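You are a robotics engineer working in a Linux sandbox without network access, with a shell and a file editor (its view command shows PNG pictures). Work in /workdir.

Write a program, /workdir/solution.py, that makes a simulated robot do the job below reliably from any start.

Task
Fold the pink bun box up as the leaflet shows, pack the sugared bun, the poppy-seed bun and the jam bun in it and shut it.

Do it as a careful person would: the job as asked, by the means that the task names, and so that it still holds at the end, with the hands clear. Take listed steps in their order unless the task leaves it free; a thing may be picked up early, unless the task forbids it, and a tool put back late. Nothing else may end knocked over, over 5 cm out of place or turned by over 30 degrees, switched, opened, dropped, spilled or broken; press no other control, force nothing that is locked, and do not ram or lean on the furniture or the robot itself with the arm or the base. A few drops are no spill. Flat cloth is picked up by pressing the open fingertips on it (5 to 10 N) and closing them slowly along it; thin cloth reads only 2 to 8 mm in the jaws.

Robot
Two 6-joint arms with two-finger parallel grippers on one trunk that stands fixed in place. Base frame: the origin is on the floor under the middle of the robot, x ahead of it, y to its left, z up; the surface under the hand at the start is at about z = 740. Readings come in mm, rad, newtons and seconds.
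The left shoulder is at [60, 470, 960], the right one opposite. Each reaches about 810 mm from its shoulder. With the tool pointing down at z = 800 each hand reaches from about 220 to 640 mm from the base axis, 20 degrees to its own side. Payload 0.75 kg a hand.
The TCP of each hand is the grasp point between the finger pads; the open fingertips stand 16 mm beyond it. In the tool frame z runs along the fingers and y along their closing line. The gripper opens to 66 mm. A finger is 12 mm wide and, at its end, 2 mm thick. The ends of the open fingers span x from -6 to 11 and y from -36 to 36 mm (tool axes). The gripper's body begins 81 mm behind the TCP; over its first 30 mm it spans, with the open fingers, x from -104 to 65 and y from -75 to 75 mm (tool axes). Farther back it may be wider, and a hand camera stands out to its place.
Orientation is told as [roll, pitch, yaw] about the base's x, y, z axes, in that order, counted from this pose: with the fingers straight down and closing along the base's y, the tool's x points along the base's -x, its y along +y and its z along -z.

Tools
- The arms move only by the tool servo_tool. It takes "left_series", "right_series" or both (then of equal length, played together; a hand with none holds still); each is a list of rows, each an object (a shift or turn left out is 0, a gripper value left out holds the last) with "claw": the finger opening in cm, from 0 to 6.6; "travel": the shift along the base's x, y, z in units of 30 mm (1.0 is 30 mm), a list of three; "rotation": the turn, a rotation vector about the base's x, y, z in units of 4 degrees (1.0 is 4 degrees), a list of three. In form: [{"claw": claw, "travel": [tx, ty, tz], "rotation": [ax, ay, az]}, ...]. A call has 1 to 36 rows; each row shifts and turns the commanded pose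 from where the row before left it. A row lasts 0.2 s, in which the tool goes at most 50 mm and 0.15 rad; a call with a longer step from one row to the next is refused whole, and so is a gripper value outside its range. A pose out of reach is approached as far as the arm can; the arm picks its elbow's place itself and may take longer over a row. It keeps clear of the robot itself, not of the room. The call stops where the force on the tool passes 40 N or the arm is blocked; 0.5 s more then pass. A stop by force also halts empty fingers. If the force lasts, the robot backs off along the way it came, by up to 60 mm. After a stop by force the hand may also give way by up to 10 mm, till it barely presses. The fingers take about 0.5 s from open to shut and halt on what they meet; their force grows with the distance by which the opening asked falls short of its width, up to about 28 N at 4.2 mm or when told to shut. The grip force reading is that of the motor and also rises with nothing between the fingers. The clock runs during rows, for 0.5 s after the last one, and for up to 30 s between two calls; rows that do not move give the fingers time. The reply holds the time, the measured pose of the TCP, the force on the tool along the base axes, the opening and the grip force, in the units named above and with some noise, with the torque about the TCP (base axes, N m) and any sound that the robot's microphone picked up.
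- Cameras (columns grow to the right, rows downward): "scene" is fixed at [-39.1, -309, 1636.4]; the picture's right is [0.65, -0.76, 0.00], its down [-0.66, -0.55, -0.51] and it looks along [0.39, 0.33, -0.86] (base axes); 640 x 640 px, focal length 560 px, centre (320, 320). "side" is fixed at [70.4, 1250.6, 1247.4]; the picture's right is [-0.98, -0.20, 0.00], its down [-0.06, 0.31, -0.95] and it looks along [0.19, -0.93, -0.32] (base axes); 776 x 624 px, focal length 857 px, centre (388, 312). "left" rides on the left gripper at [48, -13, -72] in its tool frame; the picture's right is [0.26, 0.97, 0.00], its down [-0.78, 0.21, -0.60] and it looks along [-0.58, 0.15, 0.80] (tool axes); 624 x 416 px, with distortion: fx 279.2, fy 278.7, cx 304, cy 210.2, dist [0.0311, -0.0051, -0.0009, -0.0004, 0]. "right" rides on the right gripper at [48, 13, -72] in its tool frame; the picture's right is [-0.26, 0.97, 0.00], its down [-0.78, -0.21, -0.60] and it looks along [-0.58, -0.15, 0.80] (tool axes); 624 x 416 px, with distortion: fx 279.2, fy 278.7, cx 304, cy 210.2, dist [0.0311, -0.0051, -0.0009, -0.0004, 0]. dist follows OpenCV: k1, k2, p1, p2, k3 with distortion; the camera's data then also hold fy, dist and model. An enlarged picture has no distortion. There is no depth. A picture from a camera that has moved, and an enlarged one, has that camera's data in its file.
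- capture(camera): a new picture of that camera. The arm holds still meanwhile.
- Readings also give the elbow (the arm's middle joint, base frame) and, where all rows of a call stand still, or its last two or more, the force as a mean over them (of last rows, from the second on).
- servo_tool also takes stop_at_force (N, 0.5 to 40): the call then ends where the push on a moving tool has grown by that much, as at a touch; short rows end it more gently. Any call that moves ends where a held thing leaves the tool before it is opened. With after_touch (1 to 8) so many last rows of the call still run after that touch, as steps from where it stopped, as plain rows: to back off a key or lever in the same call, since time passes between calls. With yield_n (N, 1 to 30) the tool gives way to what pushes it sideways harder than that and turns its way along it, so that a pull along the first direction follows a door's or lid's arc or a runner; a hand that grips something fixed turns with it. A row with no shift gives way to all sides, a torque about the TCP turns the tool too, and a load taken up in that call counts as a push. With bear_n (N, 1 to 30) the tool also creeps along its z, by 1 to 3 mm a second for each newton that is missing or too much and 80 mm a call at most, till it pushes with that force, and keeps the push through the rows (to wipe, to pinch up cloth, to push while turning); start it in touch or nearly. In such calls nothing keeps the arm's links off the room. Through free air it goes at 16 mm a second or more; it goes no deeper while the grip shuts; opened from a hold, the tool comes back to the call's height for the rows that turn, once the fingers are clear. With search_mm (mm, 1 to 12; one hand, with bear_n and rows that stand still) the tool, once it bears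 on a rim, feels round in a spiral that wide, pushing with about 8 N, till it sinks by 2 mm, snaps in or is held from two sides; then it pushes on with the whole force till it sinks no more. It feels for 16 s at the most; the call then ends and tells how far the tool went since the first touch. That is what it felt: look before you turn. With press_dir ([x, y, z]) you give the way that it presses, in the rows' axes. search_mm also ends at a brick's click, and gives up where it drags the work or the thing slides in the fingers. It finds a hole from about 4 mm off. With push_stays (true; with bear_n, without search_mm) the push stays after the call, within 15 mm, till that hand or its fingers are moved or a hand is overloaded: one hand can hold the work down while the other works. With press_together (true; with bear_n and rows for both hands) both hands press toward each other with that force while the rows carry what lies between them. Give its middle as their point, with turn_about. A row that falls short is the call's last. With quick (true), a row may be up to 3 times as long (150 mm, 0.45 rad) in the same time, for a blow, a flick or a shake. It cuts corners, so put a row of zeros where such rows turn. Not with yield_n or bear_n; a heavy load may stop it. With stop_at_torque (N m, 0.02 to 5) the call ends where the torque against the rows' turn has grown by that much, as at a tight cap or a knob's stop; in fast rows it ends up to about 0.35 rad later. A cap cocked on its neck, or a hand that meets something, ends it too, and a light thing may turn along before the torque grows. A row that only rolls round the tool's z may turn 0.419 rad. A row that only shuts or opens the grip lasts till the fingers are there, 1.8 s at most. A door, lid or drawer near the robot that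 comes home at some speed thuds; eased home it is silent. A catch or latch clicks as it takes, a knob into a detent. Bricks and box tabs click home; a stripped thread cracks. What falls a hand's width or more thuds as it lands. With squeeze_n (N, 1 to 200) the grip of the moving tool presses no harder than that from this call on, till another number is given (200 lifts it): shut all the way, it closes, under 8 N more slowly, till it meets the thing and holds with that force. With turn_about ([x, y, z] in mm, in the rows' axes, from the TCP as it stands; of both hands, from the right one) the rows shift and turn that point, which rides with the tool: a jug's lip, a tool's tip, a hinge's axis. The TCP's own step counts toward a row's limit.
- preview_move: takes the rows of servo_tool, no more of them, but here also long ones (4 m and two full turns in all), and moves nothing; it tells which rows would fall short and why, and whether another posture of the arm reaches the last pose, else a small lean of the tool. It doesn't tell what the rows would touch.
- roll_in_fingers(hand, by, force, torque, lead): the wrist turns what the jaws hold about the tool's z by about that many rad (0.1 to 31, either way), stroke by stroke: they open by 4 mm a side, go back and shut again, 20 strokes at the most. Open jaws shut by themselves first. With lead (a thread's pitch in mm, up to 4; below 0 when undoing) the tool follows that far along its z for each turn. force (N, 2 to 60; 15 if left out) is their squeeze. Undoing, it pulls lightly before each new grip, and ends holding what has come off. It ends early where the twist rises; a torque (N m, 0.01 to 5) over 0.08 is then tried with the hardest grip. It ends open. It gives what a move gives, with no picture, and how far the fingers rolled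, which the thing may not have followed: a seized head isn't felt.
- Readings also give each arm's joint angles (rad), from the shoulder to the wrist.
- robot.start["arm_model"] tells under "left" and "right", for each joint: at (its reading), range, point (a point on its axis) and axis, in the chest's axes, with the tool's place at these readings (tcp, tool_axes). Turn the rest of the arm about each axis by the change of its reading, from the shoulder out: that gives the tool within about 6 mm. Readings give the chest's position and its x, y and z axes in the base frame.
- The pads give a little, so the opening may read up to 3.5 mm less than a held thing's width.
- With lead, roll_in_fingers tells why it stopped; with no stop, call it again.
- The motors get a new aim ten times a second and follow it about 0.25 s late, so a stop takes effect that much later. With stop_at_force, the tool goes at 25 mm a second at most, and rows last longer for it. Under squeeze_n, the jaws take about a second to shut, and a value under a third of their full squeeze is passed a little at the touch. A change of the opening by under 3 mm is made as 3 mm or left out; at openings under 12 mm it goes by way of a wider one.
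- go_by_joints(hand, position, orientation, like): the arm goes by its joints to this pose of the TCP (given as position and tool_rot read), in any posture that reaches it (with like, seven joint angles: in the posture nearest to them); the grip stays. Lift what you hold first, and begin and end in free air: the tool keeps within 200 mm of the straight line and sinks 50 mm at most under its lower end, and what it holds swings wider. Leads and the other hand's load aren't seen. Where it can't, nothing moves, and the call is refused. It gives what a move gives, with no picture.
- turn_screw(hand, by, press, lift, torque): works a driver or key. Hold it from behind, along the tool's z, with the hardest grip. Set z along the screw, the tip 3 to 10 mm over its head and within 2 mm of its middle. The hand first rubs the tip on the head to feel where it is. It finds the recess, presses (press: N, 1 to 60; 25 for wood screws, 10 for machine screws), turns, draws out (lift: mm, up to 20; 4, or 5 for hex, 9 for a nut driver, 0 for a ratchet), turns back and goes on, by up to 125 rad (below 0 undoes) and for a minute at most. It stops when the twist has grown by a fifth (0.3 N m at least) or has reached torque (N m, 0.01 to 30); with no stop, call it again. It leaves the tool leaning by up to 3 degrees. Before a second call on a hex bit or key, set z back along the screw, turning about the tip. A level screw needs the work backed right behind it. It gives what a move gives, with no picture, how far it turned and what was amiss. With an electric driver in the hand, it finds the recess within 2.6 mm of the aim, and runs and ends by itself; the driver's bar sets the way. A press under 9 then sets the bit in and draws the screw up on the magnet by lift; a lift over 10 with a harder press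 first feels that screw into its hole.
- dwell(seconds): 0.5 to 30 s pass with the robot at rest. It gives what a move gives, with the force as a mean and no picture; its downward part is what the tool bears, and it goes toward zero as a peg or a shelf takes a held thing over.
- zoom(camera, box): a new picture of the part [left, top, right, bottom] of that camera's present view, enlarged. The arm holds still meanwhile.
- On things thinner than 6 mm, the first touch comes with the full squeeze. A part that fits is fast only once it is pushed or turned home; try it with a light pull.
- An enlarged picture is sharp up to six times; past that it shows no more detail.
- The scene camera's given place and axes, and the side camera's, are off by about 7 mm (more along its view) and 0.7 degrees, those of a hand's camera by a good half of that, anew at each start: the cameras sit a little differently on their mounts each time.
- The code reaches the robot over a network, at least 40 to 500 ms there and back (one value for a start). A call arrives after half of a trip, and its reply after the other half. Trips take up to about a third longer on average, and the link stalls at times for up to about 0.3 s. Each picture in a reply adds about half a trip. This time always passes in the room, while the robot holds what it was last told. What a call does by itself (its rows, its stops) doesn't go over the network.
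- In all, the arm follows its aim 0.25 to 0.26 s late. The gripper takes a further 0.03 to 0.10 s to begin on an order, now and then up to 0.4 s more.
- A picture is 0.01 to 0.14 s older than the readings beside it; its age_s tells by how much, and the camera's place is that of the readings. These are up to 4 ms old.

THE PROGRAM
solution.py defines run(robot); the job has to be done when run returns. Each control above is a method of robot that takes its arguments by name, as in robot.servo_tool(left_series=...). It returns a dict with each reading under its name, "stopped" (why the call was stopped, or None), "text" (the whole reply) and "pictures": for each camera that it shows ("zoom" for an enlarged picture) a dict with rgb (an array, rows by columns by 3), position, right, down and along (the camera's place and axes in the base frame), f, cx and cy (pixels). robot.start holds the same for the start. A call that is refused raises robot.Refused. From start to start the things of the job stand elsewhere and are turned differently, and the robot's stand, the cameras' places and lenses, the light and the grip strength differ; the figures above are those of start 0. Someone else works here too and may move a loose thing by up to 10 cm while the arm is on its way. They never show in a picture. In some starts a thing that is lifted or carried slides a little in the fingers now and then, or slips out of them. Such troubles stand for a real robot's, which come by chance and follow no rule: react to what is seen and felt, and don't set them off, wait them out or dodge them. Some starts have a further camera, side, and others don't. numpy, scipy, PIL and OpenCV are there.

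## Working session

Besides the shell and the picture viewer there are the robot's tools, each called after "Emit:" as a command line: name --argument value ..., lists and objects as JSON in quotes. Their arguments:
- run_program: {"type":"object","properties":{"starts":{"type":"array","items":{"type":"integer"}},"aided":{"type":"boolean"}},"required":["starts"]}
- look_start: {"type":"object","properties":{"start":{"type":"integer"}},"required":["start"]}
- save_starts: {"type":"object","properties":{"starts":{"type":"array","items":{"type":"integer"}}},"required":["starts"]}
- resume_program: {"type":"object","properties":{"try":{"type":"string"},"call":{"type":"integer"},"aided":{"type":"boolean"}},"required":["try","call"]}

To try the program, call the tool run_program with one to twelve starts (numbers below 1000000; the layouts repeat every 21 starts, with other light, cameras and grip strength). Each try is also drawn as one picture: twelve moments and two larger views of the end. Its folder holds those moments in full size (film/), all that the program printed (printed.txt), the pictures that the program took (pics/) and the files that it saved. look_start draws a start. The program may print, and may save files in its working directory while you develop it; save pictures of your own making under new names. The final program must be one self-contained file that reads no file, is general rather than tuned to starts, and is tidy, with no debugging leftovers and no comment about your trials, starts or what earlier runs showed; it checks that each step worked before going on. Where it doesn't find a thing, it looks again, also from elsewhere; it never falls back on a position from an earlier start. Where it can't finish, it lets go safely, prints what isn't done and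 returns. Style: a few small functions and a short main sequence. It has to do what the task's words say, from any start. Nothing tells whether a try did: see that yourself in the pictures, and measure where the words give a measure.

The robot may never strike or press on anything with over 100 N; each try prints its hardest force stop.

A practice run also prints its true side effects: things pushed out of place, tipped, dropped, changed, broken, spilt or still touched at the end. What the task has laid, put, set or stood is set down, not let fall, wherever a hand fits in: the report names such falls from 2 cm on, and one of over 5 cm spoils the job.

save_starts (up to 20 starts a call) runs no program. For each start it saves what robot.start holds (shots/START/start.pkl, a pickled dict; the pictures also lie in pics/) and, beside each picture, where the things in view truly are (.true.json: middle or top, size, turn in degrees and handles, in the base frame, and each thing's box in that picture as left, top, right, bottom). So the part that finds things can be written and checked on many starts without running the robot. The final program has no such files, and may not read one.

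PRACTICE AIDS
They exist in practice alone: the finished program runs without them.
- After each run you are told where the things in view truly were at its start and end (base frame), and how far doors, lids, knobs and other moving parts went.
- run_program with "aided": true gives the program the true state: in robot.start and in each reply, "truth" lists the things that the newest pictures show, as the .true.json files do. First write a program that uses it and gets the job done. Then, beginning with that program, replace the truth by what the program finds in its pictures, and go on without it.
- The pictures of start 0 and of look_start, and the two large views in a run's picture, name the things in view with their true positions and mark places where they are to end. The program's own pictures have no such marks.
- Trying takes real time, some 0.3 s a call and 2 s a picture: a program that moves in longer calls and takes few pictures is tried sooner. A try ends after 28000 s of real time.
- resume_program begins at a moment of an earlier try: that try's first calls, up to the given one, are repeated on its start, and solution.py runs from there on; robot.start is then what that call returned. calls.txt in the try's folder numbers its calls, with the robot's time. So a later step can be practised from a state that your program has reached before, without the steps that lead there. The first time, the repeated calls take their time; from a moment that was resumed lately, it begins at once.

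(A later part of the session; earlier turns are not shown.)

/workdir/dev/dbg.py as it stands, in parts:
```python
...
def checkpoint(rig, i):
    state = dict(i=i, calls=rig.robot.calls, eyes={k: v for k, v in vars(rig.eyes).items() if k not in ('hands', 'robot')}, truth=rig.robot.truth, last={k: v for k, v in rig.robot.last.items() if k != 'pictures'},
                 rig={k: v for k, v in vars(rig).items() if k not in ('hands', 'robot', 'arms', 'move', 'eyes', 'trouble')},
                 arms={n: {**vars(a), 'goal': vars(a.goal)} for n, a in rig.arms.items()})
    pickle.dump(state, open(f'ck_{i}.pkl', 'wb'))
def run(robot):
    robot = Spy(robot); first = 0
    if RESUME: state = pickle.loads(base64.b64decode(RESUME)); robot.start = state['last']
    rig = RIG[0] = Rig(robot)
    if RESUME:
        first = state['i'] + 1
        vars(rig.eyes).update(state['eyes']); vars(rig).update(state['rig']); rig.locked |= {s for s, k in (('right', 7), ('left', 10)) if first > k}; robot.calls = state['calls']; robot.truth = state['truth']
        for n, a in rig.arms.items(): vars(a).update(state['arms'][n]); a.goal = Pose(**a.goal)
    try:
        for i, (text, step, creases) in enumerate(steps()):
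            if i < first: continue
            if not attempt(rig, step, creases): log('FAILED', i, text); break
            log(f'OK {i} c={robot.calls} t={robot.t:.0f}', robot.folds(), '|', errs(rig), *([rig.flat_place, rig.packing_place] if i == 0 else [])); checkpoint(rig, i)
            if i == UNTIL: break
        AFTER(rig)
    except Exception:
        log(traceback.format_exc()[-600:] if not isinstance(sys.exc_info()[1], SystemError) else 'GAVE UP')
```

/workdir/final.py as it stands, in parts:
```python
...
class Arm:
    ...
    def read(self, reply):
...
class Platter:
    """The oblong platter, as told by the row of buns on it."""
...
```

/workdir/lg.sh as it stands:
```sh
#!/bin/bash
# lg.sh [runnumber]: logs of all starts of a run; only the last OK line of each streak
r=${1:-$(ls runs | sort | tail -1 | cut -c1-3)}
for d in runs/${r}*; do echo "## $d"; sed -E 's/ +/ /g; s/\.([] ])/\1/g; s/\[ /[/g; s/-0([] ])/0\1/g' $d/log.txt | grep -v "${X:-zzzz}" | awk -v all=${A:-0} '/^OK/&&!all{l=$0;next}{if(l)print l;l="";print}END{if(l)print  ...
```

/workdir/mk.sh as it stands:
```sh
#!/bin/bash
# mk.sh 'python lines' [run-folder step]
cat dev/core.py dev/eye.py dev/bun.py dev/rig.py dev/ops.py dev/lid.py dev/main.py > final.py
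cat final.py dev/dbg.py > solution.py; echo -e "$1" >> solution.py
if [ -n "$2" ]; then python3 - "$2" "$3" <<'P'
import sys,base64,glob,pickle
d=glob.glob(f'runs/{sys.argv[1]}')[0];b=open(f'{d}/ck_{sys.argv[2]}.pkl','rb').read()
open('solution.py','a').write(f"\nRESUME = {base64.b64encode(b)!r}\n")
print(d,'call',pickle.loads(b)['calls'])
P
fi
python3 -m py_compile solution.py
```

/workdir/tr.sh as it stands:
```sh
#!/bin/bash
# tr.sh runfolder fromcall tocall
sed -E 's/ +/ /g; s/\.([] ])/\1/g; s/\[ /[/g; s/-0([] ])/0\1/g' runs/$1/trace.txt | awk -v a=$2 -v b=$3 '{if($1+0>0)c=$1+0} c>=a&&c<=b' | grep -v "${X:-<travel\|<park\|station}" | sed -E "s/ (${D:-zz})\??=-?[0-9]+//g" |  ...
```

Emit:
run_program --starts '[154,156]' --aided true

```text
start 154: the program ran to its end; ended at 61 s after 44 calls; force stops 0; side effects: none; picture: runs/095_start154/film.png
truly, at the start (base frame, mm): pink bun box middle [310.0, 30.0, 741.0], turned -107.0 degrees; sugared bun middle [401.0, -179.0, 763.0], turned 73.0 degrees; pink bun box inside top [314.0, 29.0, 742.0], turned -107.0 degrees; poppy-seed bun middle [482.0, -203.0, 763.0], turned 143.0 degrees; jam bun middle [563.0, -228.0, 763.0], turned -147.0 degrees; pink bun box front wall middle [229.0, 55.0, 741.0], turned to 0.0 degrees (shut 90.0, open 0.0); pink bun box right back ear middle [351.0, -116.0, 741.0], turned to -0.0 degrees (shut 90.0, open 0.0); bun platter middle [482.0, -203.0, 746.0], turned -107.0 degrees; pink bun box right lid wing middle [435.0, -136.0, 741.0], turned to -0.1 degrees (shut 90.0, open 0.0); pink bun box back wall middle [391.0, 5.0, 741.0], turned to 0.0 degrees (shut 90.0, open 0.0); pink bun box left front ear middle [268.0, 176.0, 741.0], turned to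 0.0 degrees (shut 90.0, open 0.0); pink bun box right inner wall middle [249.0, -164.0, 741.0], turned to -0.0 degrees (shut 90.0, open 0.0); pink bun box left outer wall middle [351.0, 161.0, 741.0], turned to -0.0 degrees (shut 90.0, open 0.0); pink bun box right wall top middle [259.0, -133.0, 741.0], turned to -0.0 degrees (shut 90.0, open 0.0); pink bun box right outer wall middle [269.0, -101.0, 741.0], turned to 0.0 degrees (shut 90.0, open 0.0); pink bun box right front ear middle [193.0, -67.0, 741.0], turned to 0.0 degrees (shut 90.0, open 0.0)
truly, at the end (base frame, mm): pink bun box middle [310.0, 30.0, 741.0], turned -107.0 degrees; sugared bun middle [401.0, -179.0, 763.0], turned 73.0 degrees; pink bun box inside top [314.0, 29.0, 742.0], turned -107.0 degrees; poppy-seed bun middle [482.0, -203.0, 763.0], turned 143.0 degrees; jam bun middle [563.0, -228.0, 763.0], turned -147.0 degrees; checked towel middle [319.0, 572.0, 760.0], its own corners [[288.0, 641.0, 741.0], [412.0, 592.0, 741.0], [434.0, 497.0, 741.0], [216.0, 552.0, 742.0]], 22% lying open; kefir jar lid middle [370.0, -688.0, 747.0], turned 90.0 degrees
truly, parts that move: pink bun box front wall turns from 90 (shut) to 0 (open) degrees: 0 at the start, 0 to 0 on the way, 0 at the end; pink bun box right back ear turns from 90 (shut) to 0 (open) degrees: -0 at the start, -0 to -0 on the way, -0 at the end; pink bun box right lid wing turns from 90 (shut) to 0 (open) degrees: -0.1 at the start, -0.1 to -0.1 on the way, -0.1 at the end; pink bun box back wall turns from 90 (shut) to 0 (open) degrees: 0 at the start, 0 to 0 on the way, 0 at the end; pink bun box left front ear turns from 90 (shut) to 0 (open) degrees: 0 at the start, 0 to 0 on the way, 0 at the end; pink bun box right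 inner wall turns from 90 (shut) to 0 (open) degrees: -0 at the start, -0 to -0 on the way, -0 at the end; pink bun box left outer wall turns from 90 (shut) to 0 (open) degrees: -0 at the start, -0 to -0 on the way, -0 at the end; pink bun box right wall top turns from 90 (shut) to 0 (open) degrees: -0 at the start, -0 to -0 on the way, -0 at the end

start 156: the program ran to its end; ended at 78 s after 44 calls; force stops 0; side effects: none; picture: runs/095_start156/film.png
truly, at the start (base frame, mm): pink bun box middle [327.0, 121.0, 741.0], turned -122.0 degrees; sugared bun middle [575.0, -245.0, 762.0], turned -92.0 degrees; pink bun box inside top [331.0, 119.0, 742.0], turned -122.0 degrees; poppy-seed bun middle [490.0, -243.0, 762.0], turned -22.0 degrees; jam bun middle [405.0, -240.0, 762.0], turned 48.0 degrees; pink bun box back wall middle [399.0, 77.0, 741.0], turned to -0.0 degrees (shut 90.0, open 0.0); pink bun box front wall middle [256.0, 166.0, 741.0], turned to 0.0 degrees (shut 90.0, open 0.0); pink bun box right back ear middle [330.0, -30.0, 741.0], turned to 0.0 degrees (shut 90.0, open 0.0); pink bun box right outer wall middle [254.0, 5.0, 741.0], turned to -0.0 degrees (shut 90.0, open 0.0); pink bun box lid middle [469.0, 32.0, 741.0], turned to -0.0 degrees (shut 90.0, open 0.0); pink bun box left back ear middle [465.0, 185.0, 741.0], turned to 0.0 degrees (shut 90.0, open 0.0); bun platter middle [490.0, -243.0, 745.0], turned 88.0 degrees; pink bun box right wall top middle [237.0, -23.0, 741.0], turned to 0.0 degrees (shut 90.0, open 0.0); pink bun box right front ear middle [190.0, 58.0, 741.0], turned to -0.0 degrees (shut 90.0, open 0.0); pink bun box left outer wall middle [400.0, 238.0, 741.0], turned to -0.0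 degrees (shut 90.0, open 0.0); pink bun box right lid wing middle [406.0, -71.0, 741.0], turned to 0.0 degrees (shut 90.0, open 0.0)
truly, at the end (base frame, mm): pink bun box middle [327.0, 121.0, 741.0], turned -122.0 degrees; sugared bun middle [575.0, -245.0, 762.0], turned -92.0 degrees; pink bun box inside top [331.0, 119.0, 742.0], turned -122.0 degrees; poppy-seed bun middle [490.0, -243.0, 762.0], turned -22.0 degrees; jam bun middle [405.0, -240.0, 762.0], turned 48.0 degrees; checked towel middle [319.0, 522.0, 760.0], its own corners [[289.0, 591.0, 741.0], [413.0, 541.0, 741.0], [435.0, 447.0, 741.0], [216.0, 502.0, 742.0]], 22% lying open
truly, parts that move: pink bun box back wall turns from 90 (shut) to 0 (open) degrees: -0 at the start, -0 to -0 on the way, -0 at the end; pink bun box front wall turns from 90 (shut) to 0 (open) degrees: 0 at the start, 0 to 0 on the way, 0 at the end; pink bun box right back ear turns from 90 (shut) to 0 (open) degrees: 0 at the start, 0 to 0 on the way, 0 at the end; pink bun box right outer wall turns from 90 (shut) to 0 (open) degrees: -0 at the start, -0 to -0 on the way, -0 at the end; pink bun box lid turns from 90 (shut) to 0 (open) degrees: -0 at the start, -0 to -0 on the way, -0 at the end; pink bun box left back ear turns from 90 (shut) to 0 (open) degrees: 0 at the start, 0 to 0 on the way, 0 at the end; pink bun box right wall top turns from 90 (shut) to 0 (open) degrees: 0 at the start, 0 to 0 on the way, 0 at the end; pink bun box right front ear turns from 90 (shut) to 0 (open) degrees: -0 at the start, -0 to -0 on the way, -0 at the end
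```

```bash
cd /workdir; ./lg.sh 095; cut -c1-150 runs/095_start154/trace.txt | tail -16
```

```text
## runs/095_start154
 search<survey [316 30 -16] err[6 0 1] 
OK 0 c=44 t=60 [310 30 741] -17 t0 | err[-4 -2 -1] [353 176 0] [338 66 0]
lution.py", line 1798, in run
 log(f'OK {i} c={robot.calls} t={robot.t:.0f}', robot.folds(), '|', errs(rig), *([rig.flat_place, rig.packing_place] if i == 0 else [])); checkpoint(rig, i)
 ~~~~~~~~~~^^^^^^^^
 File "solution.py", line 1785, in checkpoint
 pickle.dump(state, open(f'ck_{i}.pkl', 'wb'))
 ~~~~~~~~~~~^^^^^^^^^^^^^^^^^^^^^^^^^^^^^^^^^^
_pickle.PicklingError: Can't pickle <class '<run_path>.Platter'>: import of module '<run_path>' failed

## runs/095_start156
 search<survey [324 142 -32] err[-3 21 0] 
OK 0 c=44 t=78 [327 121 741] -32 t0 | err[-4 3 0] [353 176 0] [345 50 0]
lution.py", line 1798, in run
 log(f'OK {i} c={robot.calls} t={robot.t:.0f}', robot.folds(), '|', errs(rig), *([rig.flat_place, rig.packing_place] if i == 0 else [])); checkpoint(rig, i)
 ~~~~~~~~~~^^^^^^^^
 File "solution.py", line 1785, in checkpoint
 pickle.dump(state, open(f'ck_{i}.pkl', 'wb'))
 ~~~~~~~~~~~^^^^^^^^^^^^^^^^^^^^^^^^^^^^^^^^^^
_pickle.PicklingError: Can't pickle <class '<run_path>.Platter'>: import of module '<run_path>' failed

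 34 look_around<survey r tip[-56. -39.  59.] off[ 1.  0. -1.] F[ 0.  2. -0.] w66.0 | [310.  30. 741.] -17 t0 
   35 look<look<look_around<survey right True 170 / 171 s5 err[-4. -2. -1.] 
 36 look_around<survey r tip[ 91. -48. 130.] off[ 2. -1. -0.] F[-0. -2. -0.] w66.0 | [310.  30. 741.] -17 t0 
   37 look<look<look_around<survey right True 109 / 139 s2 err[-4. -2. -1.] 
 38 rise<station<find_buns r tip[ 90. -48. 129.] off[ 1.  0. -1.] F[1. 1. 0.] w66.0 | [310.  30. 741.] -17 t0 
 41 rise<station<park r tip[  60. -240.  259.] off[-0.  2. -1.] F[1. 3. 1.] w66.0 | [310.  30. 741.] -17 t0 
 43 rise<station<park r tip[  97. -419.  281.] off[1. 0. 1.] F[ 1.  0. -0.] w66.0 | [310.  30. 741.] -17 t0 
OK 0 c=44 t=60 [310.  30. 741.] -17 t0  | err[-4. -2. -1.]  [353. 176.   0.] [338.  66.   0.]
lution.py", line 1798, in run
    log(f'OK {i} c={robot.calls} t={robot.t:.0f}', robot.folds(), '|', errs(rig), *([rig.flat_place, rig.packing_place] if i == 0 else [])); checkpoin
                                                                                                                                             ~~~~~~~~~
  File "solution.py", line 1785, in checkpoint
    pickle.dump(state, open(f'ck_{i}.pkl', 'wb'))
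    ~~~~~~~~~~~^^^^^^^^^^^^^^^^^^^^^^^^^^^^^^^^^^
_pickle.PicklingError: Can't pickle <class '<run_path>.Platter'>: import of module '<run_path>' failed
```

```bash
cd /workdir; python3 - <<'E'
s=open('dev/dbg.py').read()
s=s.replace("'eyes', 'trouble')},","'eyes', 'trouble', 'platter')}, platter=vars(rig.platter),")
s=s.replace("vars(rig).update(state['rig']);","vars(rig).update(state['rig']); rig.platter = Platter.__new__(Platter); vars(rig.platter).update(state['platter']);")
open('dev/dbg.py','w').write(s)
E
./mk.sh 'MAX_TROUBLES = 5'
```

```text
(no output)
```

Emit:
run_program --starts '[154,156,162,163]' --aided true

```text
start 154: the program ran to its end; ended at 1503 s after 809 calls; force stops 0; side effects: none; picture: runs/096_start154/film.png
truly, at the start (base frame, mm): pink bun box middle [310.0, 30.0, 741.0], turned -107.0 degrees; sugared bun middle [401.0, -179.0, 763.0], turned 73.0 degrees; pink bun box inside top [314.0, 29.0, 742.0], turned -107.0 degrees; poppy-seed bun middle [482.0, -203.0, 763.0], turned 143.0 degrees; jam bun middle [563.0, -228.0, 763.0], turned -147.0 degrees; pink bun box front wall middle [229.0, 55.0, 741.0], turned to 0.0 degrees (shut 90.0, open 0.0); pink bun box right back ear middle [351.0, -116.0, 741.0], turned to -0.0 degrees (shut 90.0, open 0.0); bun platter middle [482.0, -203.0, 746.0], turned -107.0 degrees; pink bun box right lid wing middle [435.0, -136.0, 741.0], turned to -0.1 degrees (shut 90.0, open 0.0); pink bun box back wall middle [391.0, 5.0, 741.0], turned to 0.0 degrees (shut 90.0, open 0.0); pink bun box left front ear middle [268.0, 176.0, 741.0], turned to 0.0 degrees (shut 90.0, open 0.0); pink bun box right inner wall middle [249.0, -164.0, 741.0], turned to -0.0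 degrees (shut 90.0, open 0.0); pink bun box left outer wall middle [351.0, 161.0, 741.0], turned to -0.0 degrees (shut 90.0, open 0.0); pink bun box right wall top middle [259.0, -133.0, 741.0], turned to -0.0 degrees (shut 90.0, open 0.0); pink bun box right outer wall middle [269.0, -101.0, 741.0], turned to 0.0 degrees (shut 90.0, open 0.0); pink bun box right front ear middle [193.0, -67.0, 741.0], turned to 0.0 degrees (shut 90.0, open 0.0)
truly, at the end (base frame, mm): pink bun box middle [355.0, 69.0, 741.0], turned -97.0 degrees; sugared bun middle [384.0, 128.0, 754.0], turned 60.0 degrees; pink bun box inside top [359.0, 68.0, 742.0], turned -97.0 degrees; poppy-seed bun middle [364.0, 8.0, 754.0], turned 133.0 degrees; jam bun middle [356.0, 70.0, 754.0], turned -159.0 degrees; checked towel middle [319.0, 572.0, 760.0], its own corners [[288.0, 641.0, 741.0], [412.0, 592.0, 741.0], [434.0, 497.0, 741.0], [216.0, 552.0, 742.0]], 22% lying open
truly, parts that move: pink bun box front wall turns from 90 (shut) to 0 (open) degrees: 0 at the start, 0 to 151.4 on the way, 89.2 at the end; pink bun box right back ear turns from 90 (shut) to 0 (open) degrees: -0 at the start, -0.1 to 168.6 on the way, 89.5 at the end; pink bun box right lid wing turns from 90 (shut) to 0 (open) degrees: -0.1 at the start, -0.2 to 172 on the way, 103.2 at the end; pink bun box back wall turns from 90 (shut) to 0 (open) degrees: 0 at the start, -0.1 to 91.2 on the way, 91.2 at the end; pink bun box left front ear turns from 90 (shut) to 0 (open) degrees: 0 at the start, -32.4 to 170 on the way, 89.5 at the end; pink bun box right inner wall turns from 90 (shut) to 0 (open) degrees: -0 at the start, -0.5 to 155.9 on the way, 89.6 at the end; pink bun box left outer wall turns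 from 90 (shut) to 0 (open) degrees: -0 at the start, -1.2 to 90.5 on the way, 89.6 at the end; pink bun box right wall top turns from 90 (shut) to 0 (open) degrees: -0 at the start, -0.2 to 91.4 on the way, 89.8 at the end

start 156: the program ran to its end; ended at 2237 s after 1052 calls; force stops 3, the hardest at 43 N; side effects: none; picture: runs/096_start156/film.png
truly, at the start (base frame, mm): pink bun box middle [327.0, 121.0, 741.0], turned -122.0 degrees; sugared bun middle [575.0, -245.0, 762.0], turned -92.0 degrees; pink bun box inside top [331.0, 119.0, 742.0], turned -122.0 degrees; poppy-seed bun middle [490.0, -243.0, 762.0], turned -22.0 degrees; jam bun middle [405.0, -240.0, 762.0], turned 48.0 degrees; pink bun box back wall middle [399.0, 77.0, 741.0], turned to -0.0 degrees (shut 90.0, open 0.0); pink bun box front wall middle [256.0, 166.0, 741.0], turned to 0.0 degrees (shut 90.0, open 0.0); pink bun box right back ear middle [330.0, -30.0, 741.0], turned to 0.0 degrees (shut 90.0, open 0.0); pink bun box right outer wall middle [254.0, 5.0, 741.0], turned to -0.0 degrees (shut 90.0, open 0.0); pink bun box lid middle [469.0, 32.0, 741.0], turned to -0.0 degrees (shut 90.0, open 0.0); pink bun box left back ear middle [465.0, 185.0, 741.0], turned to 0.0 degrees (shut 90.0, open 0.0); bun platter middle [490.0, -243.0, 745.0], turned 88.0 degrees; pink bun box right wall top middle [237.0, -23.0, 741.0], turned to 0.0 degrees (shut 90.0, open 0.0); pink bun box right front ear middle [190.0, 58.0, 741.0], turned to -0.0 degrees (shut 90.0, open 0.0); pink bun box left outer wall middle [400.0, 238.0, 741.0], turned to -0.0 degrees (shut 90.0, open 0.0); pink bun box right lid wing middle [406.0, -71.0, 741.0], turned to 0.0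 degrees (shut 90.0, open 0.0)
truly, at the end (base frame, mm): pink bun box middle [428.0, 271.0, 741.0], turned -39.0 degrees; sugared bun middle [450.0, 288.0, 754.0], turned -67.0 degrees; pink bun box inside top [431.0, 274.0, 742.0], turned -39.0 degrees; poppy-seed bun middle [492.0, 255.0, 754.0], turned 38.0 degrees; jam bun middle [447.0, 225.0, 754.0], turned 129.0 degrees; checked towel middle [319.0, 521.0, 760.0], its own corners [[289.0, 591.0, 741.0], [413.0, 541.0, 741.0], [437.0, 446.0, 741.0], [216.0, 502.0, 742.0]], 23% lying open
truly, parts that move: pink bun box back wall turns from 90 (shut) to 0 (open) degrees: -0 at the start, -0.2 to 91.2 on the way, 90.1 at the end; pink bun box front wall turns from 90 (shut) to 0 (open) degrees: 0 at the start, 0 to 147.9 on the way, 89.5 at the end; pink bun box right back ear turns from 90 (shut) to 0 (open) degrees: 0 at the start, 0 to 168.4 on the way, 89.5 at the end; pink bun box right outer wall turns from 90 (shut) to 0 (open) degrees: -0 at the start, -0.2 to 90.4 on the way, 89.6 at the end; pink bun box lid turns from 90 (shut) to 0 (open) degrees: -0 at the start, -4.6 to 91.5 on the way, 87.2 at the end; pink bun box left back ear turns from 90 (shut) to 0 (open) degrees: 0 at the start, 0 to 168 on the way, 89.5 at the end; pink bun box right wall top turns from 90 (shut) to 0 (open) degrees: 0 at the start, -0.2 to 91.7 on the way, 89.2 at the end; pink bun box right front ear turns from 90 (shut) to 0 (open) degrees: -0 at the start, -24 to 171.5 on the way, 89.5 at the end

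start 162: the program ran to its end; ended at 1587 s after 838 calls; force stops 0; side effects: none; picture: runs/096_start162/film.png
truly, at the start (base frame, mm): pink bun box middle [352.0, 149.0, 741.0], turned -66.0 degrees; sugared bun middle [440.0, -178.0, 762.0], turned -62.0 degrees; pink bun box inside top [356.0, 150.0, 742.0], turned -66.0 degrees; poppy-seed bun middle [365.0, -217.0, 762.0], turned 8.0 degrees; jam bun middle [289.0, -256.0, 762.0], turned 78.0 degrees; bun platter middle [365.0, -217.0, 745.0], turned 118.0 degrees; pink bun box front wall middle [275.0, 115.0, 741.0], turned to 0.0 degrees (shut 90.0, open 0.0); pink bun box right front ear middle [327.0, -1.0, 741.0], turned to -0.0 degrees (shut 90.0, open 0.0); pink bun box left front ear middle [226.0, 232.0, 741.0], turned to -0.0 degrees (shut 90.0, open 0.0); pink bun box right inner wall middle [434.0, -38.0, 741.0], turned to 0.0 degrees (shut 90.0, open 0.0); pink bun box right outer wall middle [407.0, 23.0, 741.0], turned to -0.0 degrees (shut 90.0, open 0.0); pink bun box left outer wall middle [298.0, 274.0, 741.0], turned to -0.0 degrees (shut 90.0, open 0.0); pink bun box right wall top middle [420.0, -7.0, 741.0], turned to 0.0 degrees (shut 90.0, open 0.0); pink bun box back wall middle [430.0, 182.0, 741.0], turned to -0.0 degrees (shut 90.0, open 0.0); pink bun box left wall top middle [284.0, 305.0, 741.0], turned to 0.0 degrees (shut 90.0, open 0.0); kefir jar lid middle [420.0, -482.0, 747.0], turned 90.0 degrees
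truly, at the end (base frame, mm): pink bun box middle [366.0, 204.0, 741.0], turned -91.0 degrees; sugared bun middle [440.0, -178.0, 762.0], turned -62.0 degrees; pink bun box inside top [370.0, 204.0, 742.0], turned -91.0 degrees; poppy-seed bun middle [365.0, -217.0, 762.0], turned 8.0 degrees; jam bun middle [289.0, -256.0, 762.0], turned 78.0 degrees
truly, parts that move: pink bun box front wall turns from 90 (shut) to 0 (open) degrees: 0 at the start, 0 to 150.4 on the way, 88.5 at the end; pink bun box right front ear turns from 90 (shut) to 0 (open) degrees: -0 at the start, -27.7 to 171.1 on the way, 89.5 at the end; pink bun box left front ear turns from 90 (shut) to 0 (open) degrees: -0 at the start, -27.7 to 0.1 on the way, -12 at the end; pink bun box right inner wall turns from 90 (shut) to 0 (open) degrees: 0 at the start, -0.4 to 155.9 on the way, 83.8 at the end; pink bun box right outer wall turns from 90 (shut) to 0 (open) degrees: -0 at the start, -0.2 to 90.5 on the way, 89.6 at the end; pink bun box left outer wall turns from 90 (shut) to 0 (open) degrees: -0 at the start, -0 to 0.8 on the way, 0.1 at the end; pink bun box right wall top turns from 90 (shut) to 0 (open) degrees: 0 at the start, -0.8 to 96.7 on the way, 96.6 at the end; pink bun box back wall turns from 90 (shut) to 0 (open) degrees: -0 at the start, -0.2 to 90 on the way, 89.5 at the end

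start 163: the program ran to its end; ended at 1550 s after 797 calls; force stops 0; side effects: none; picture: runs/096_start163/film.png
truly, at the start (base frame, mm): pink bun box middle [273.0, 157.0, 741.0], turned -74.0 degrees; sugared bun middle [449.0, -291.0, 762.0], turned 157.0 degrees; pink bun box inside top [277.0, 158.0, 742.0], turned -74.0 degrees; poppy-seed bun middle [483.0, -213.0, 762.0], turned -133.0 degrees; jam bun middle [517.0, -135.0, 762.0], turned -63.0 degrees; bun platter middle [483.0, -213.0, 745.0], turned -23.0 degrees; pink bun box right back ear middle [387.0, 57.0, 741.0], turned to 0.0 degrees (shut 90.0, open 0.0); pink bun box right outer wall middle [310.0, 25.0, 741.0], turned to -0.0 degrees (shut 90.0, open 0.0); pink bun box back wall middle [355.0, 179.0, 741.0], turned to -0.0 degrees (shut 90.0, open 0.0); pink bun box right wall top middle [319.0, -7.0, 741.0], turned to 0.0 degrees (shut 90.0, open 0.0); pink bun box right inner wall middle [328.0, -39.0, 741.0], turned to 0.0 degrees (shut 90.0, open 0.0); pink bun box right lid wing middle [468.0, 86.0, 741.0], turned to 0.0 degrees (shut 90.0, open 0.0); pink bun box right front ear middle [227.0, 12.0, 741.0], turned to -0.0 degrees (shut 90.0, open 0.0); pink bun box lid middle [435.0, 202.0, 741.0], turned to -0.0 degrees (shut 90.0, open 0.0); pink bun box front wall middle [192.0, 134.0, 741.0], turned to 0.0 degrees (shut 90.0, open 0.0); pink bun box left back ear middle [319.0, 301.0, 741.0], turned to 0.0 degrees (shut 90.0, open 0.0)
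truly, at the end (base frame, mm): pink bun box middle [352.0, 47.0, 741.0], turned -98.0 degrees; sugared bun middle [378.0, 106.0, 754.0], turned 146.0 degrees; pink bun box inside top [356.0, 46.0, 742.0], turned -98.0 degrees; poppy-seed bun middle [360.0, -13.0, 754.0], turned -145.0 degrees; jam bun middle [352.0, 47.0, 754.0], turned -76.0 degrees; checked towel middle [319.0, 572.0, 760.0], its own corners [[289.0, 641.0, 741.0], [413.0, 591.0, 741.0], [435.0, 497.0, 741.0], [216.0, 552.0, 742.0]], 22% lying open
truly, parts that move: pink bun box right back ear turns from 90 (shut) to 0 (open) degrees: 0 at the start, 0 to 167.5 on the way, 89.5 at the end; pink bun box right outer wall turns from 90 (shut) to 0 (open) degrees: -0 at the start, -0.2 to 90.5 on the way, 89.6 at the end; pink bun box back wall turns from 90 (shut) to 0 (open) degrees: -0 at the start, -0.2 to 91.2 on the way, 91.1 at the end; pink bun box right wall top turns from 90 (shut) to 0 (open) degrees: 0 at the start, -0.3 to 91.8 on the way, 89.7 at the end; pink bun box right inner wall turns from 90 (shut) to 0 (open) degrees: 0 at the start, -0.4 to 155.9 on the way, 89.6 at the end; pink bun box right lid wing turns from 90 (shut) to 0 (open) degrees: 0 at the start, 0 to 172 on the way, 103.2 at the end; pink bun box right front ear turns from 90 (shut) to 0 (open) degrees: -0 at the start, -27.7 to 169.8 on the way, 89.5 at the end; pink bun box lid turns from 90 (shut) to 0 (open) degrees: -0 at the start, -5.6 to 91.2 on the way, 91.2 at the end
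```

```bash
cd /workdir; X='look<locate<approach\|TEXT.*click\| bun \(sug\|pop\|jam\)' ./lg.sh 096
```

```text
## runs/096_start154
 search<survey [312 34 -18] err[2 4 -1] 
OK 0 c=44 t=61 [310 30 741] -17 t0 | err[-4 -1 -1] [353 176 0] [338 66 0]
 STOP 189 row 5 (left hand): the held thing left the tool; the commanded pose is now the [-1 0 -1] [0 0 0]
OK 14 c=809 t=1503 [355 69 741] -7 t0 front?=89 back?=91 lid?=91 tuck?=88 lw?=96 lbe?=90 lfe?=90 lo?=90 lt?=86 li?=93 rw?=103 rbe?=90 rfe?=90 ro?=90 rt?=90 ri?=90 | err[-2 2 0] 
## runs/096_start156
 search<survey [324 142 -32] err[-3 21 0] 
OK 13 c=840 t=1801 [346 47 741] -4 t0 front?=90 back?=89 lbe?=90 lfe?=90 lo?=90 lt?=86 li?=93 rbe?=90 rfe?=90 ro?=90 rt?=91 ri?=89 | err[-4 1 1] 
 TROUBLE 921 check<press_lid<shut_lid the lid does not stay folded | [348 55 741] -7 t0 front=89 back=91 lid=91 tuck=88 lw?=98 lbe?=90 lfe?=90 lo?=90 lt=86 li?=93 rw=101 rbe=90 rfe=90 ro=90 
 STOP 960 row 3 (left hand): the force on the tool passed its limit at 43 N (the readings [-2 4 2] [1 -1 0]
 TROUBLE 960 move<settle<carry stopped in row 3 (left hand): the force on the tool passed its limit at 43 N (the readings are from after the stop); the commanded pose is now the mea | [370 4
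 STOP 993 row 3 (left hand): the force on the tool passed its limit at 42 N (the readings [-2 2 5] [0 0 -1]
 TROUBLE 993 move<settle<take_wall stopped in row 3 (left hand): the force on the tool passed its limit at 42 N (the readings are from after the stop); the commanded pose is now the mea | [3
 STOP 1032 row 3 (left hand): the force on the tool passed its limit at 43 N (the readings [-1 0 4] [1 0 -1]
 TROUBLE 1032 move<settle<carry stopped in row 3 (left hand): the force on the tool passed its limit at 43 N (the readings are from after the stop); the commanded pose is now the mea | [385 
 1046 look<review left False 0 / 80 s0 err[-48 -232 -53] tuck-5 lw-6 lt+10 li-10
 1046 look<review scene False 0 / 133 s0 err[-48 -232 -53] tuck-5 lw-6 lt+10 li-10
 search<review [468 159 -40] err[40 -112 -91] tuck-5 lw-6 lt+10 li-10
 1047 look<locate<review left False 14 / 112 s17 err[40 -112 -91] tuck-5 lw-30 lt+10 li-10
 1048 look<locate<review scene False 13 / 125 s7 err[40 -112 -91] tuck-5 lw-30 lt+10 li-10
 search<locate<review [376 251 -20] err[-52 -20 -71] tuck-5 lw-30 lt+10 li-10
 1048 look<locate<review scene False 19 / 174 s30 err[-52 -20 -71] tuck-5 lw-30 lt+10 li-10
 1048 look<locate<review left False 23 / 149 s27 err[-52 -20 -71] tuck-5 lw-30 lt+10 li-10
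 TROUBLE 1048 locate<review the box is not to be seen | [428 271 741] 51 t0 front=90 back=90 lid=87 tuck=92 lw=98 lbe=90 lfe=90 lo=90 lt=80 li=100 rw?=88 rbe?=90 rfe?=90 ro?=90 rt=89 ri?=90
FAILED 14 shut the lid
## runs/096_start162
 search<survey [364 134 26] err[12 -15 2] 
OK 6 c=427 t=774 [370 180 741] 0 t0 front?=89 lbe?=93 lfe?=-12 rbe?=91 rfe?=90 ro?=30 rt?=8 ri?=92 | err[-4 3 0] 
 TROUBLE 478 check<lock_wall<close_side the right outer does not stay folded | [376 178 741] -3 t0 front=89 back=85 lbe=90 lfe?=-12 rbe=89 rfe=90 ro=90 rt=92 ri=88
 TROUBLE 581 lock_wall<close_side the right wall does not click home | [364 198 741] 0 t0 front=89 back=89 lbe=90 lfe?=-12 rbe=90 rfe=90 ro=90 rt=97 ri=84
 TROUBLE 662 lock_wall<close_side the right wall does not click home | [364 201 741] -1 t0 front=88 back=89 lbe=91 lfe?=-12 rbe=90 rfe=90 ro=90 rt=97 ri=84
 TROUBLE 749 lock_wall<close_side the right wall does not click home | [365 203 741] 0 t0 front=88 back=89 lbe=90 lfe?=-12 rbe=90 rfe=90 ro=90 rt=96 ri=84
 TROUBLE 828 lock_wall<close_side the right wall does not click home | [366 204 741] -1 t0 front=88 back=90 lbe?=90 lfe?=-12 rbe=90 rfe=90 ro=90 rt=97 ri=84
FAILED 7 lock the right wall
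## runs/096_start163
 search<survey [280 142 16] err[7 -15 0] 
OK 14 c=797 t=1550 [352 47 741] -8 t0 front?=89 back?=91 lid?=91 tuck?=88 lw?=98 lbe?=90 lfe?=90 lo?=90 lt?=86 li?=93 rw?=103 rbe?=90 rfe?=90 ro?=90 rt?=90 ri?=90 | err[5 3 0] 
```

```bash
cd /workdir; ./tr.sh 096_start156 905 925 | cut -c1-230; echo; ./tr.sh 096_start162 455 492 | cut -c1-230; ls runs/096_start156/v* runs/096_start162/v*
```

```text
 905 lead_tuck_in<shut_lid l tip[-46 -10 65] off[4 0 2] F[-3 1 1] w0.0 r tip[-11 -70 87] off[2 0 0] F[1 -1 0] w4.3 | [355 52 742] -7 t1 front=90 back=91 lid=67 tuck=111 lw=98 lbe?=90 lfe?=90 lo?=90 lt?=86 li?=93 rw=172 r
 906 lead_tuck_in<shut_lid l tip[-10 0 142] off[0 0 0] F[-2 3 -1] w0.0 r tip[-13 -69 88] off[0 1 1] F[-1 -1 0] w4.3 | [353 53 743] -7 t1 front=89 back=91 lid=66 tuck=105 lw=98 lbe?=90 lfe?=90 lo?=90 lt?=86 li?=93 rw=172 
 907 look<locate<lead_tuck_in<shut_lid left True 69 / 97 s0 err[-5 3 1] lw-5
 908 press_lid<shut_lid l tip[-24 -1 100] off[4 -1 2] F[4 -4 0] w0.0 | [352 53 741] -7 t0 front=89 back=91 lid=66 tuck=105 lw=98 lbe?=90 lfe?=90 lo?=90 lt?=86 li?=93 rw=172 rbe=90 rfe=90 ro=90 rt=90 ri=89
 909 grip<press_lid<shut_lid r tip[-14 -73 87] off[0 1 0] F[0 -1 0] w12.5 | [352 53 741] -7 t0 front=89 back=91 lid=66 tuck=105 lw=98 lbe?=90 lfe?=90 lo?=90 lt?=86 li?=93 rw=166 rbe=90 rfe=90 ro=90 rt=90 ri=89
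 910 press_lid<shut_lid r tip[-28 -161 94] off[-1 2 1] F[-1 1 -1] w12.2 | [352 52 741] -7 t0 front=89 back=91 lid=66 tuck=105 lw=98 lbe?=90 lfe?=90 lo?=90 lt?=86 li?=93 rw=103 rbe=90 rfe=90 ro=90 rt=90 ri=89
 911 press_lid<shut_lid l tip[-28 1 92] off[2 1 2] F[1 0 -1] w0.0 | [350 54 741] -7 t0 front=89 back=91 lid=72 tuck=102 lw=98 lbe?=90 lfe?=90 lo?=90 lt?=86 li?=93 rw=103 rbe=90 rfe=90 ro=90 rt=90 ri=89
 912 press_lid<shut_lid l tip[-33 2 81] off[0 2 0] F[0 1 0] w0.0 | [349 55 741] -7 t0 front=89 back=91 lid=79 tuck=99 lw=98 lbe?=90 lfe?=90 lo?=90 lt=86 li?=93 rw=103 rbe?=90 rfe=90 ro=90 rt=90 ri=89
 913 press_lid<shut_lid l tip[-34 2 71] off[1 2 -1] F[0 1 0] w0.0 | [348 55 741] -7 t0 front=89 back=91 lid=86 tuck=94 lw=98 lbe?=90 lfe?=90 lo?=90 lt=86 li?=93 rw=103 rbe?=90 rfe=90 ro=90 rt=90 ri=89
 914 press_lid<shut_lid l tip[-33 2 62] off[2 2 -2] F[1 0 0] w0.0 | [348 55 741] -7 t0 front=89 back=91 lid=91 tuck=89 lw=98 lbe?=90 lfe?=90 lo?=90 lt=86 li?=93 rw=101 rbe?=90 rfe=90 ro=90 rt=90 ri=89
 915 press_lid<shut_lid l tip[-34 2 62] off[1 2 -1] F[1 0 2] w0.0 | [348 55 741] -7 t0 front=89 back=91 lid=91 tuck=88 lw=98 lbe?=90 lfe?=90 lo?=90 lt=86 li?=93 rw=101 rbe?=90 rfe=90 ro=90 rt=90 ri=89
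 916 press_lid<shut_lid l tip[-35 2 62] off[1 2 -1] F[1 1 2] w0.0 | [348 55 741] -7 t0 front=89 back=91 lid=91 tuck=88 lw=98 lbe?=90 lfe?=90 lo?=90 lt=86 li?=93 rw=101 rbe?=90 rfe=90 ro=90 rt=90 ri=89
 918 press_lid<shut_lid l tip[-36 -3 153] off[0 -3 0] F[3 -5 1] w65.8 | [348 55 741] -7 t0 front=89 back=91 lid=91 tuck=88 lw?=98 lbe?=90 lfe?=90 lo?=90 lt=86 li?=93 rw=101 rbe=90 rfe=90 ro=90 rt=90 ri=89
 921 look<check<press_lid<shut_lid left True 71 / 83 s0 err[-1 3 0] lid-11 lt+4 rw-9
 921 look<check<press_lid<shut_lid scene True 149 / 163 s0 err[-1 3 0] lid-11 lt+4 rw-9
 TROUBLE 921 check<press_lid<shut_lid the lid does not stay folded | [348 55 741] -7 t0 front=89 back=91 lid=91 tuck=88 lw?=98 lbe?=90 lfe?=90 lo?=90 lt=86 li?=93 rw=101 rbe=90 rfe=90 ro=90 rt=90 ri=89

 455 raise_wall<lock_wall<close_side r tip[-8 -104 49] off[1 -1 -1] F[2 0 21] w66.0 | [372 182 741] 0 t0 front?=89 back?=88 lbe=90 lfe=-12 rbe=90 rfe=90 ro=90 rt=74 ri=103
 456 raise_wall<lock_wall<close_side r tip[-7 -101 50] off[0 0 -3] F[2 0 4] w66.0 | [372 182 741] 0 t0 front?=89 back?=88 lbe=90 lfe=-12 rbe=90 rfe=90 ro=89 rt=72 ri=92
 457 let_go<lock_wall<close_side l tip[11 103 8] off[0 0 0] F[-1 2 0] w0.9 | [372 182 741] 0 t0 front?=89 back?=88 lbe=90 lfe=-12 rbe=90 rfe=90 ro=89 rt=72 ri=92
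 458 grip<let_go<lock_wall<close_side l tip[10 103 7] off[0 0 -1] F[-1 1 -1] w33.9 | [371 182 741] 0 t0 front?=89 back?=88 lbe=90 lfe=-12 rbe=90 rfe=90 ro=89 rt=70 ri=92
 459 let_go<lock_wall<close_side l tip[-28 102 89] off[1 -1 0] F[2 -1 -2] w33.9 | [371 182 741] 0 t0 front=89 back?=88 lbe=90 lfe=-12 rbe=90 rfe=90 ro=89 rt=69 ri=91
 464 lock_wall<close_side l tip[20 -82 20] off[3 1 0] F[1 1 -2] w0.0 | [371 182 741] 0 t0 front=89 back=80 lid=-2 lbe=90 lfe?=-12 rbe=90 rfe=90 ro=89 rt=64 ri=97
 465 press_home<lock_wall<close_side r tip[-9 -101 51] off[-2 0 -2] F[-1 -1 5] w66.0 | [369 182 741] 1 t0 front=89 back=80 lbe=90 lfe?=-12 rbe=91 rfe=90 ro=90 rt=54 ri=107
 466 press_home<lock_wall<close_side l tip[20 -98 10] off[3 4 -2] F[1 6 0] w0.0 | [370 181 741] 1 t0 front=89 back=80 lbe=90 lfe?=-12 rbe=90 rfe=90 ro=90 rt=60 ri=118
 467 press_home<lock_wall<close_side r tip[-9 -103 51] off[-2 -1 -1] F[-1 -5 13] w66.0 l tip[19 -102 12] off[2 0 0] F[0 6 -1] w0.0 | [373 179 741] -1 t0 front=89 back=81 lbe=90 lfe?=-12 rbe=90 rfe=90 ro=90 rt=62 ri=117
 469 press_home<lock_wall<close_side r tip[-9 -104 50] off[-1 -2 -1] F[-1 -7 20] w66.0 l tip[18 -103 12] off[1 -1 0] F[1 3 0] w0.0 | [374 178 741] -2 t0 front=89 back=82 lbe=90 lfe?=-12 rbe=90 rfe=90 ro=90 rt=68 ri=112
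 471 press_home<lock_wall<close_side r tip[-9 -105 49] off[-1 -2 -2] F[-1 -4 21] w66.0 l tip[14 -103 12] off[-3 -4 0] F[0 1 -2] w0.0 | [376 178 741] -3 t0 front=89 back=82 lbe=90 lfe?=-12 rbe=90 rfe=90 ro=90 rt=78 ri=102
 TEXT 863.8 heard: click, click
 473 press_home<lock_wall<close_side r tip[-9 -104 47] off[-1 -1 -2] F[0 -2 25] w66.0 l tip[15 -95 14] off[-2 -4 0] F[0 1 -2] w0.0 | [376 178 741] -3 t0 front=89 back=84 lbe=90 lfe?=-12 rbe=91 rfe=91 ro=90 rt=88 ri=92
 475 lock_wall<close_side l tip[-8 -10 95] off[-1 -3 0] F[1 -1 0] w34.1 | [376 178 741] -3 t0 front=89 back=84 lbe=90 lfe?=-12 rbe=90 rfe=90 ro=90 rt=92 ri=88
 476 lock_wall<close_side r tip[-19 -154 92] off[-2 2 2] F[1 2 0] w65.6 | [376 178 741] -3 t0 front=89 back=85 lbe=90 lfe?=-12 rbe=89 rfe=90 ro=90 rt=92 ri=88
 478 look<check<lock_wall<close_side left True 68 / 82 s21 err[-3 4 1] ro-60
 478 look<check<lock_wall<close_side scene True 199 / 231 s6 err[-2 4 0] ro-60
 TROUBLE 478 check<lock_wall<close_side the right outer does not stay folded | [376 178 741] -3 t0 front=89 back=85 lbe=90 lfe?=-12 rbe=89 rfe=90 ro=90 rt=92 ri=88
runs/096_start156/v01_571left.png
runs/096_start156/v02_875left.png
runs/096_start156/v03_trouble.png
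runs/096_start156/v04_trouble.png
runs/096_start156/v05_trouble.png
runs/096_start156/v06_1046left.png
runs/096_start156/v07_1046scene.png
runs/096_start156/v08_1047left.png
runs/096_start156/v09_1048scene.png
runs/096_start156/v10_1048scene.png
runs/096_start156/v11_1048left.png
runs/096_start162/v01_trouble.png
runs/096_start162/v02_trouble.png
runs/096_start162/v03_trouble.png
```

```bash
cd /workdir; ls runs/096_start162/pics | sed -n '75,84p' | tr '\n' ' '; ls runs/096_start156/pics | grep '^9[12]' | tr '\n' ' '; df -h /workdir | tail -1; du -sh runs; cat mont.py; cat runs/096_start162/pics/$(ls runs/096_start162/pics | grep left.json | tail -1); nproc
```

```text
257_left.json 257_left.png 262_left.json 262_left.png 274_left.json 274_left.png 279_left.json 279_left.png 290_left.json 290_left.png 917_right.json 917_right.png /dev/vda        252G  5.4G   76G   7% /
3.5G	runs
import sys
from PIL import Image, ImageDraw
def mont(files,out='pics/a.png',cols=None,w=None):
    ims=[Image.open(f).convert('RGB') for f in files]
    n=len(ims); cols=cols or (1 if n==1 else 2 if n<=4 else 3 if n<=9 else 4)
    w=w or min(max(m.width for m in ims),1200//cols)
    ims=[m.resize((w,int(m.height*w/m.width)),Image.LANCZOS) for m in ims]
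    rows=[ims[i:i+cols] for i in range(0,n,cols)]
    W=Image.new('RGB',(w*cols,sum(max(m.height for m in r) for r in rows)))
    y=0;k=0
    for r in rows:
        for i,m in enumerate(r):
            ImageDraw.Draw(m).text((4,4),files[k].split('/')[-1],fill=(255,255,0));k+=1
            W.paste(m,(i*w,y))
        y+=max(m.height for m in r)
    W.save(out)
if __name__=='__main__':
    a=sys.argv[1:];kw={}
    while a[0].startswith('-'):
        k=a.pop(0);v=a.pop(0)
        if k=='-c':kw['cols']=int(v)
        if k=='-w':kw['w']=int(v)
        if k=='-o':kw['out']=v
    mont(a,**kw)
{"position": [379.0, 323.9, 893.0], "right": [0.2663, -0.9545, 0.1342], "down": [-0.9483, -0.2346, 0.2135], "along": [-0.1723, -0.1841, -0.9677], "f": 279.2, "cx": 304.0, "cy": 210.2, "fy": 278.7, "dist": [0.0311, -0.0051, -0.0009, -0.0004, 0], "model": "radial", "age_s": 0.028}2
```

```bash
cd /workdir; ls runs/096_start162/pics | grep png | tr '\n' ' ' | cut -c1-2500; echo; ls runs/096_start156/pics | grep png | tail -22| tr '\n' ' '
```

```text
000_left.png 000_right.png 000_scene.png 000_side.png 005_left.png 006_right.png 008_scene.png 015_left.png 018_left.png 021_left.png 023_left.png 025_left.png 036_right.png 038_right.png 041_right.png 044_right.png 056_left.png 066_right.png 081_left.png 082_right.png 100_left.png 108_right.png 120_left.png 121_right.png 138_left.png 143_right.png 156_left.png 157_right.png 172_left.png 186_left.png 195_left.png 206_left.png 214_left.png 226_left.png 233_left.png 242_left.png 246_left.png 257_left.png 262_left.png 274_left.png 279_left.png 290_left.png 306_left.png 314_left.png 315_scene.png 340_left.png 347_left.png 348_scene.png 372_right.png 382_right.png 383_scene.png 397_left.png 411_right.png 416_right.png 417_scene.png 444_right.png 453_right.png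 454_scene.png 458_right.png 466_right.png 467_scene.png 483_left.png 489_scene.png 491_scene.png 499_right.png 529_left.png 530_scene.png 531_scene.png 532_zoom.png 545_left.png 546_scene.png 547_left.png 557_left.png 568_left.png 578_left.png 584_scene.png 589_right.png 637_scene.png 638_zoom.png 651_left.png 652_scene.png 653_left.png 662_left.png 668_scene.png 673_right.png 719_scene.png 720_zoom.png 733_left.png 734_scene.png 735_left.png 746_left.png 750_scene.png 758_right.png 820_left.png 821_scene.png 822_left.png 832_left.png 836_scene.png 840_right.png 

845_right.png 853_right.png 862_right.png 871_right.png 878_right.png 884_right.png 893_right.png 907_left.png 917_right.png 935_left.png 936_scene.png 943_left.png 944_scene.png 951_left.png 967_left.png 980_left.png 981_scene.png 982_scene.png 983_zoom.png 995_left.png 996_scene.png 997_left.png 
```

```bash
cd /workdir; python3 mont.py -c 2 runs/096_start162/pics/529_left.png runs/096_start162/pics/530_scene.png runs/096_start156/pics/980_left.png runs/096_start156/pics/981_scene.png
```

```text
(no output)
```

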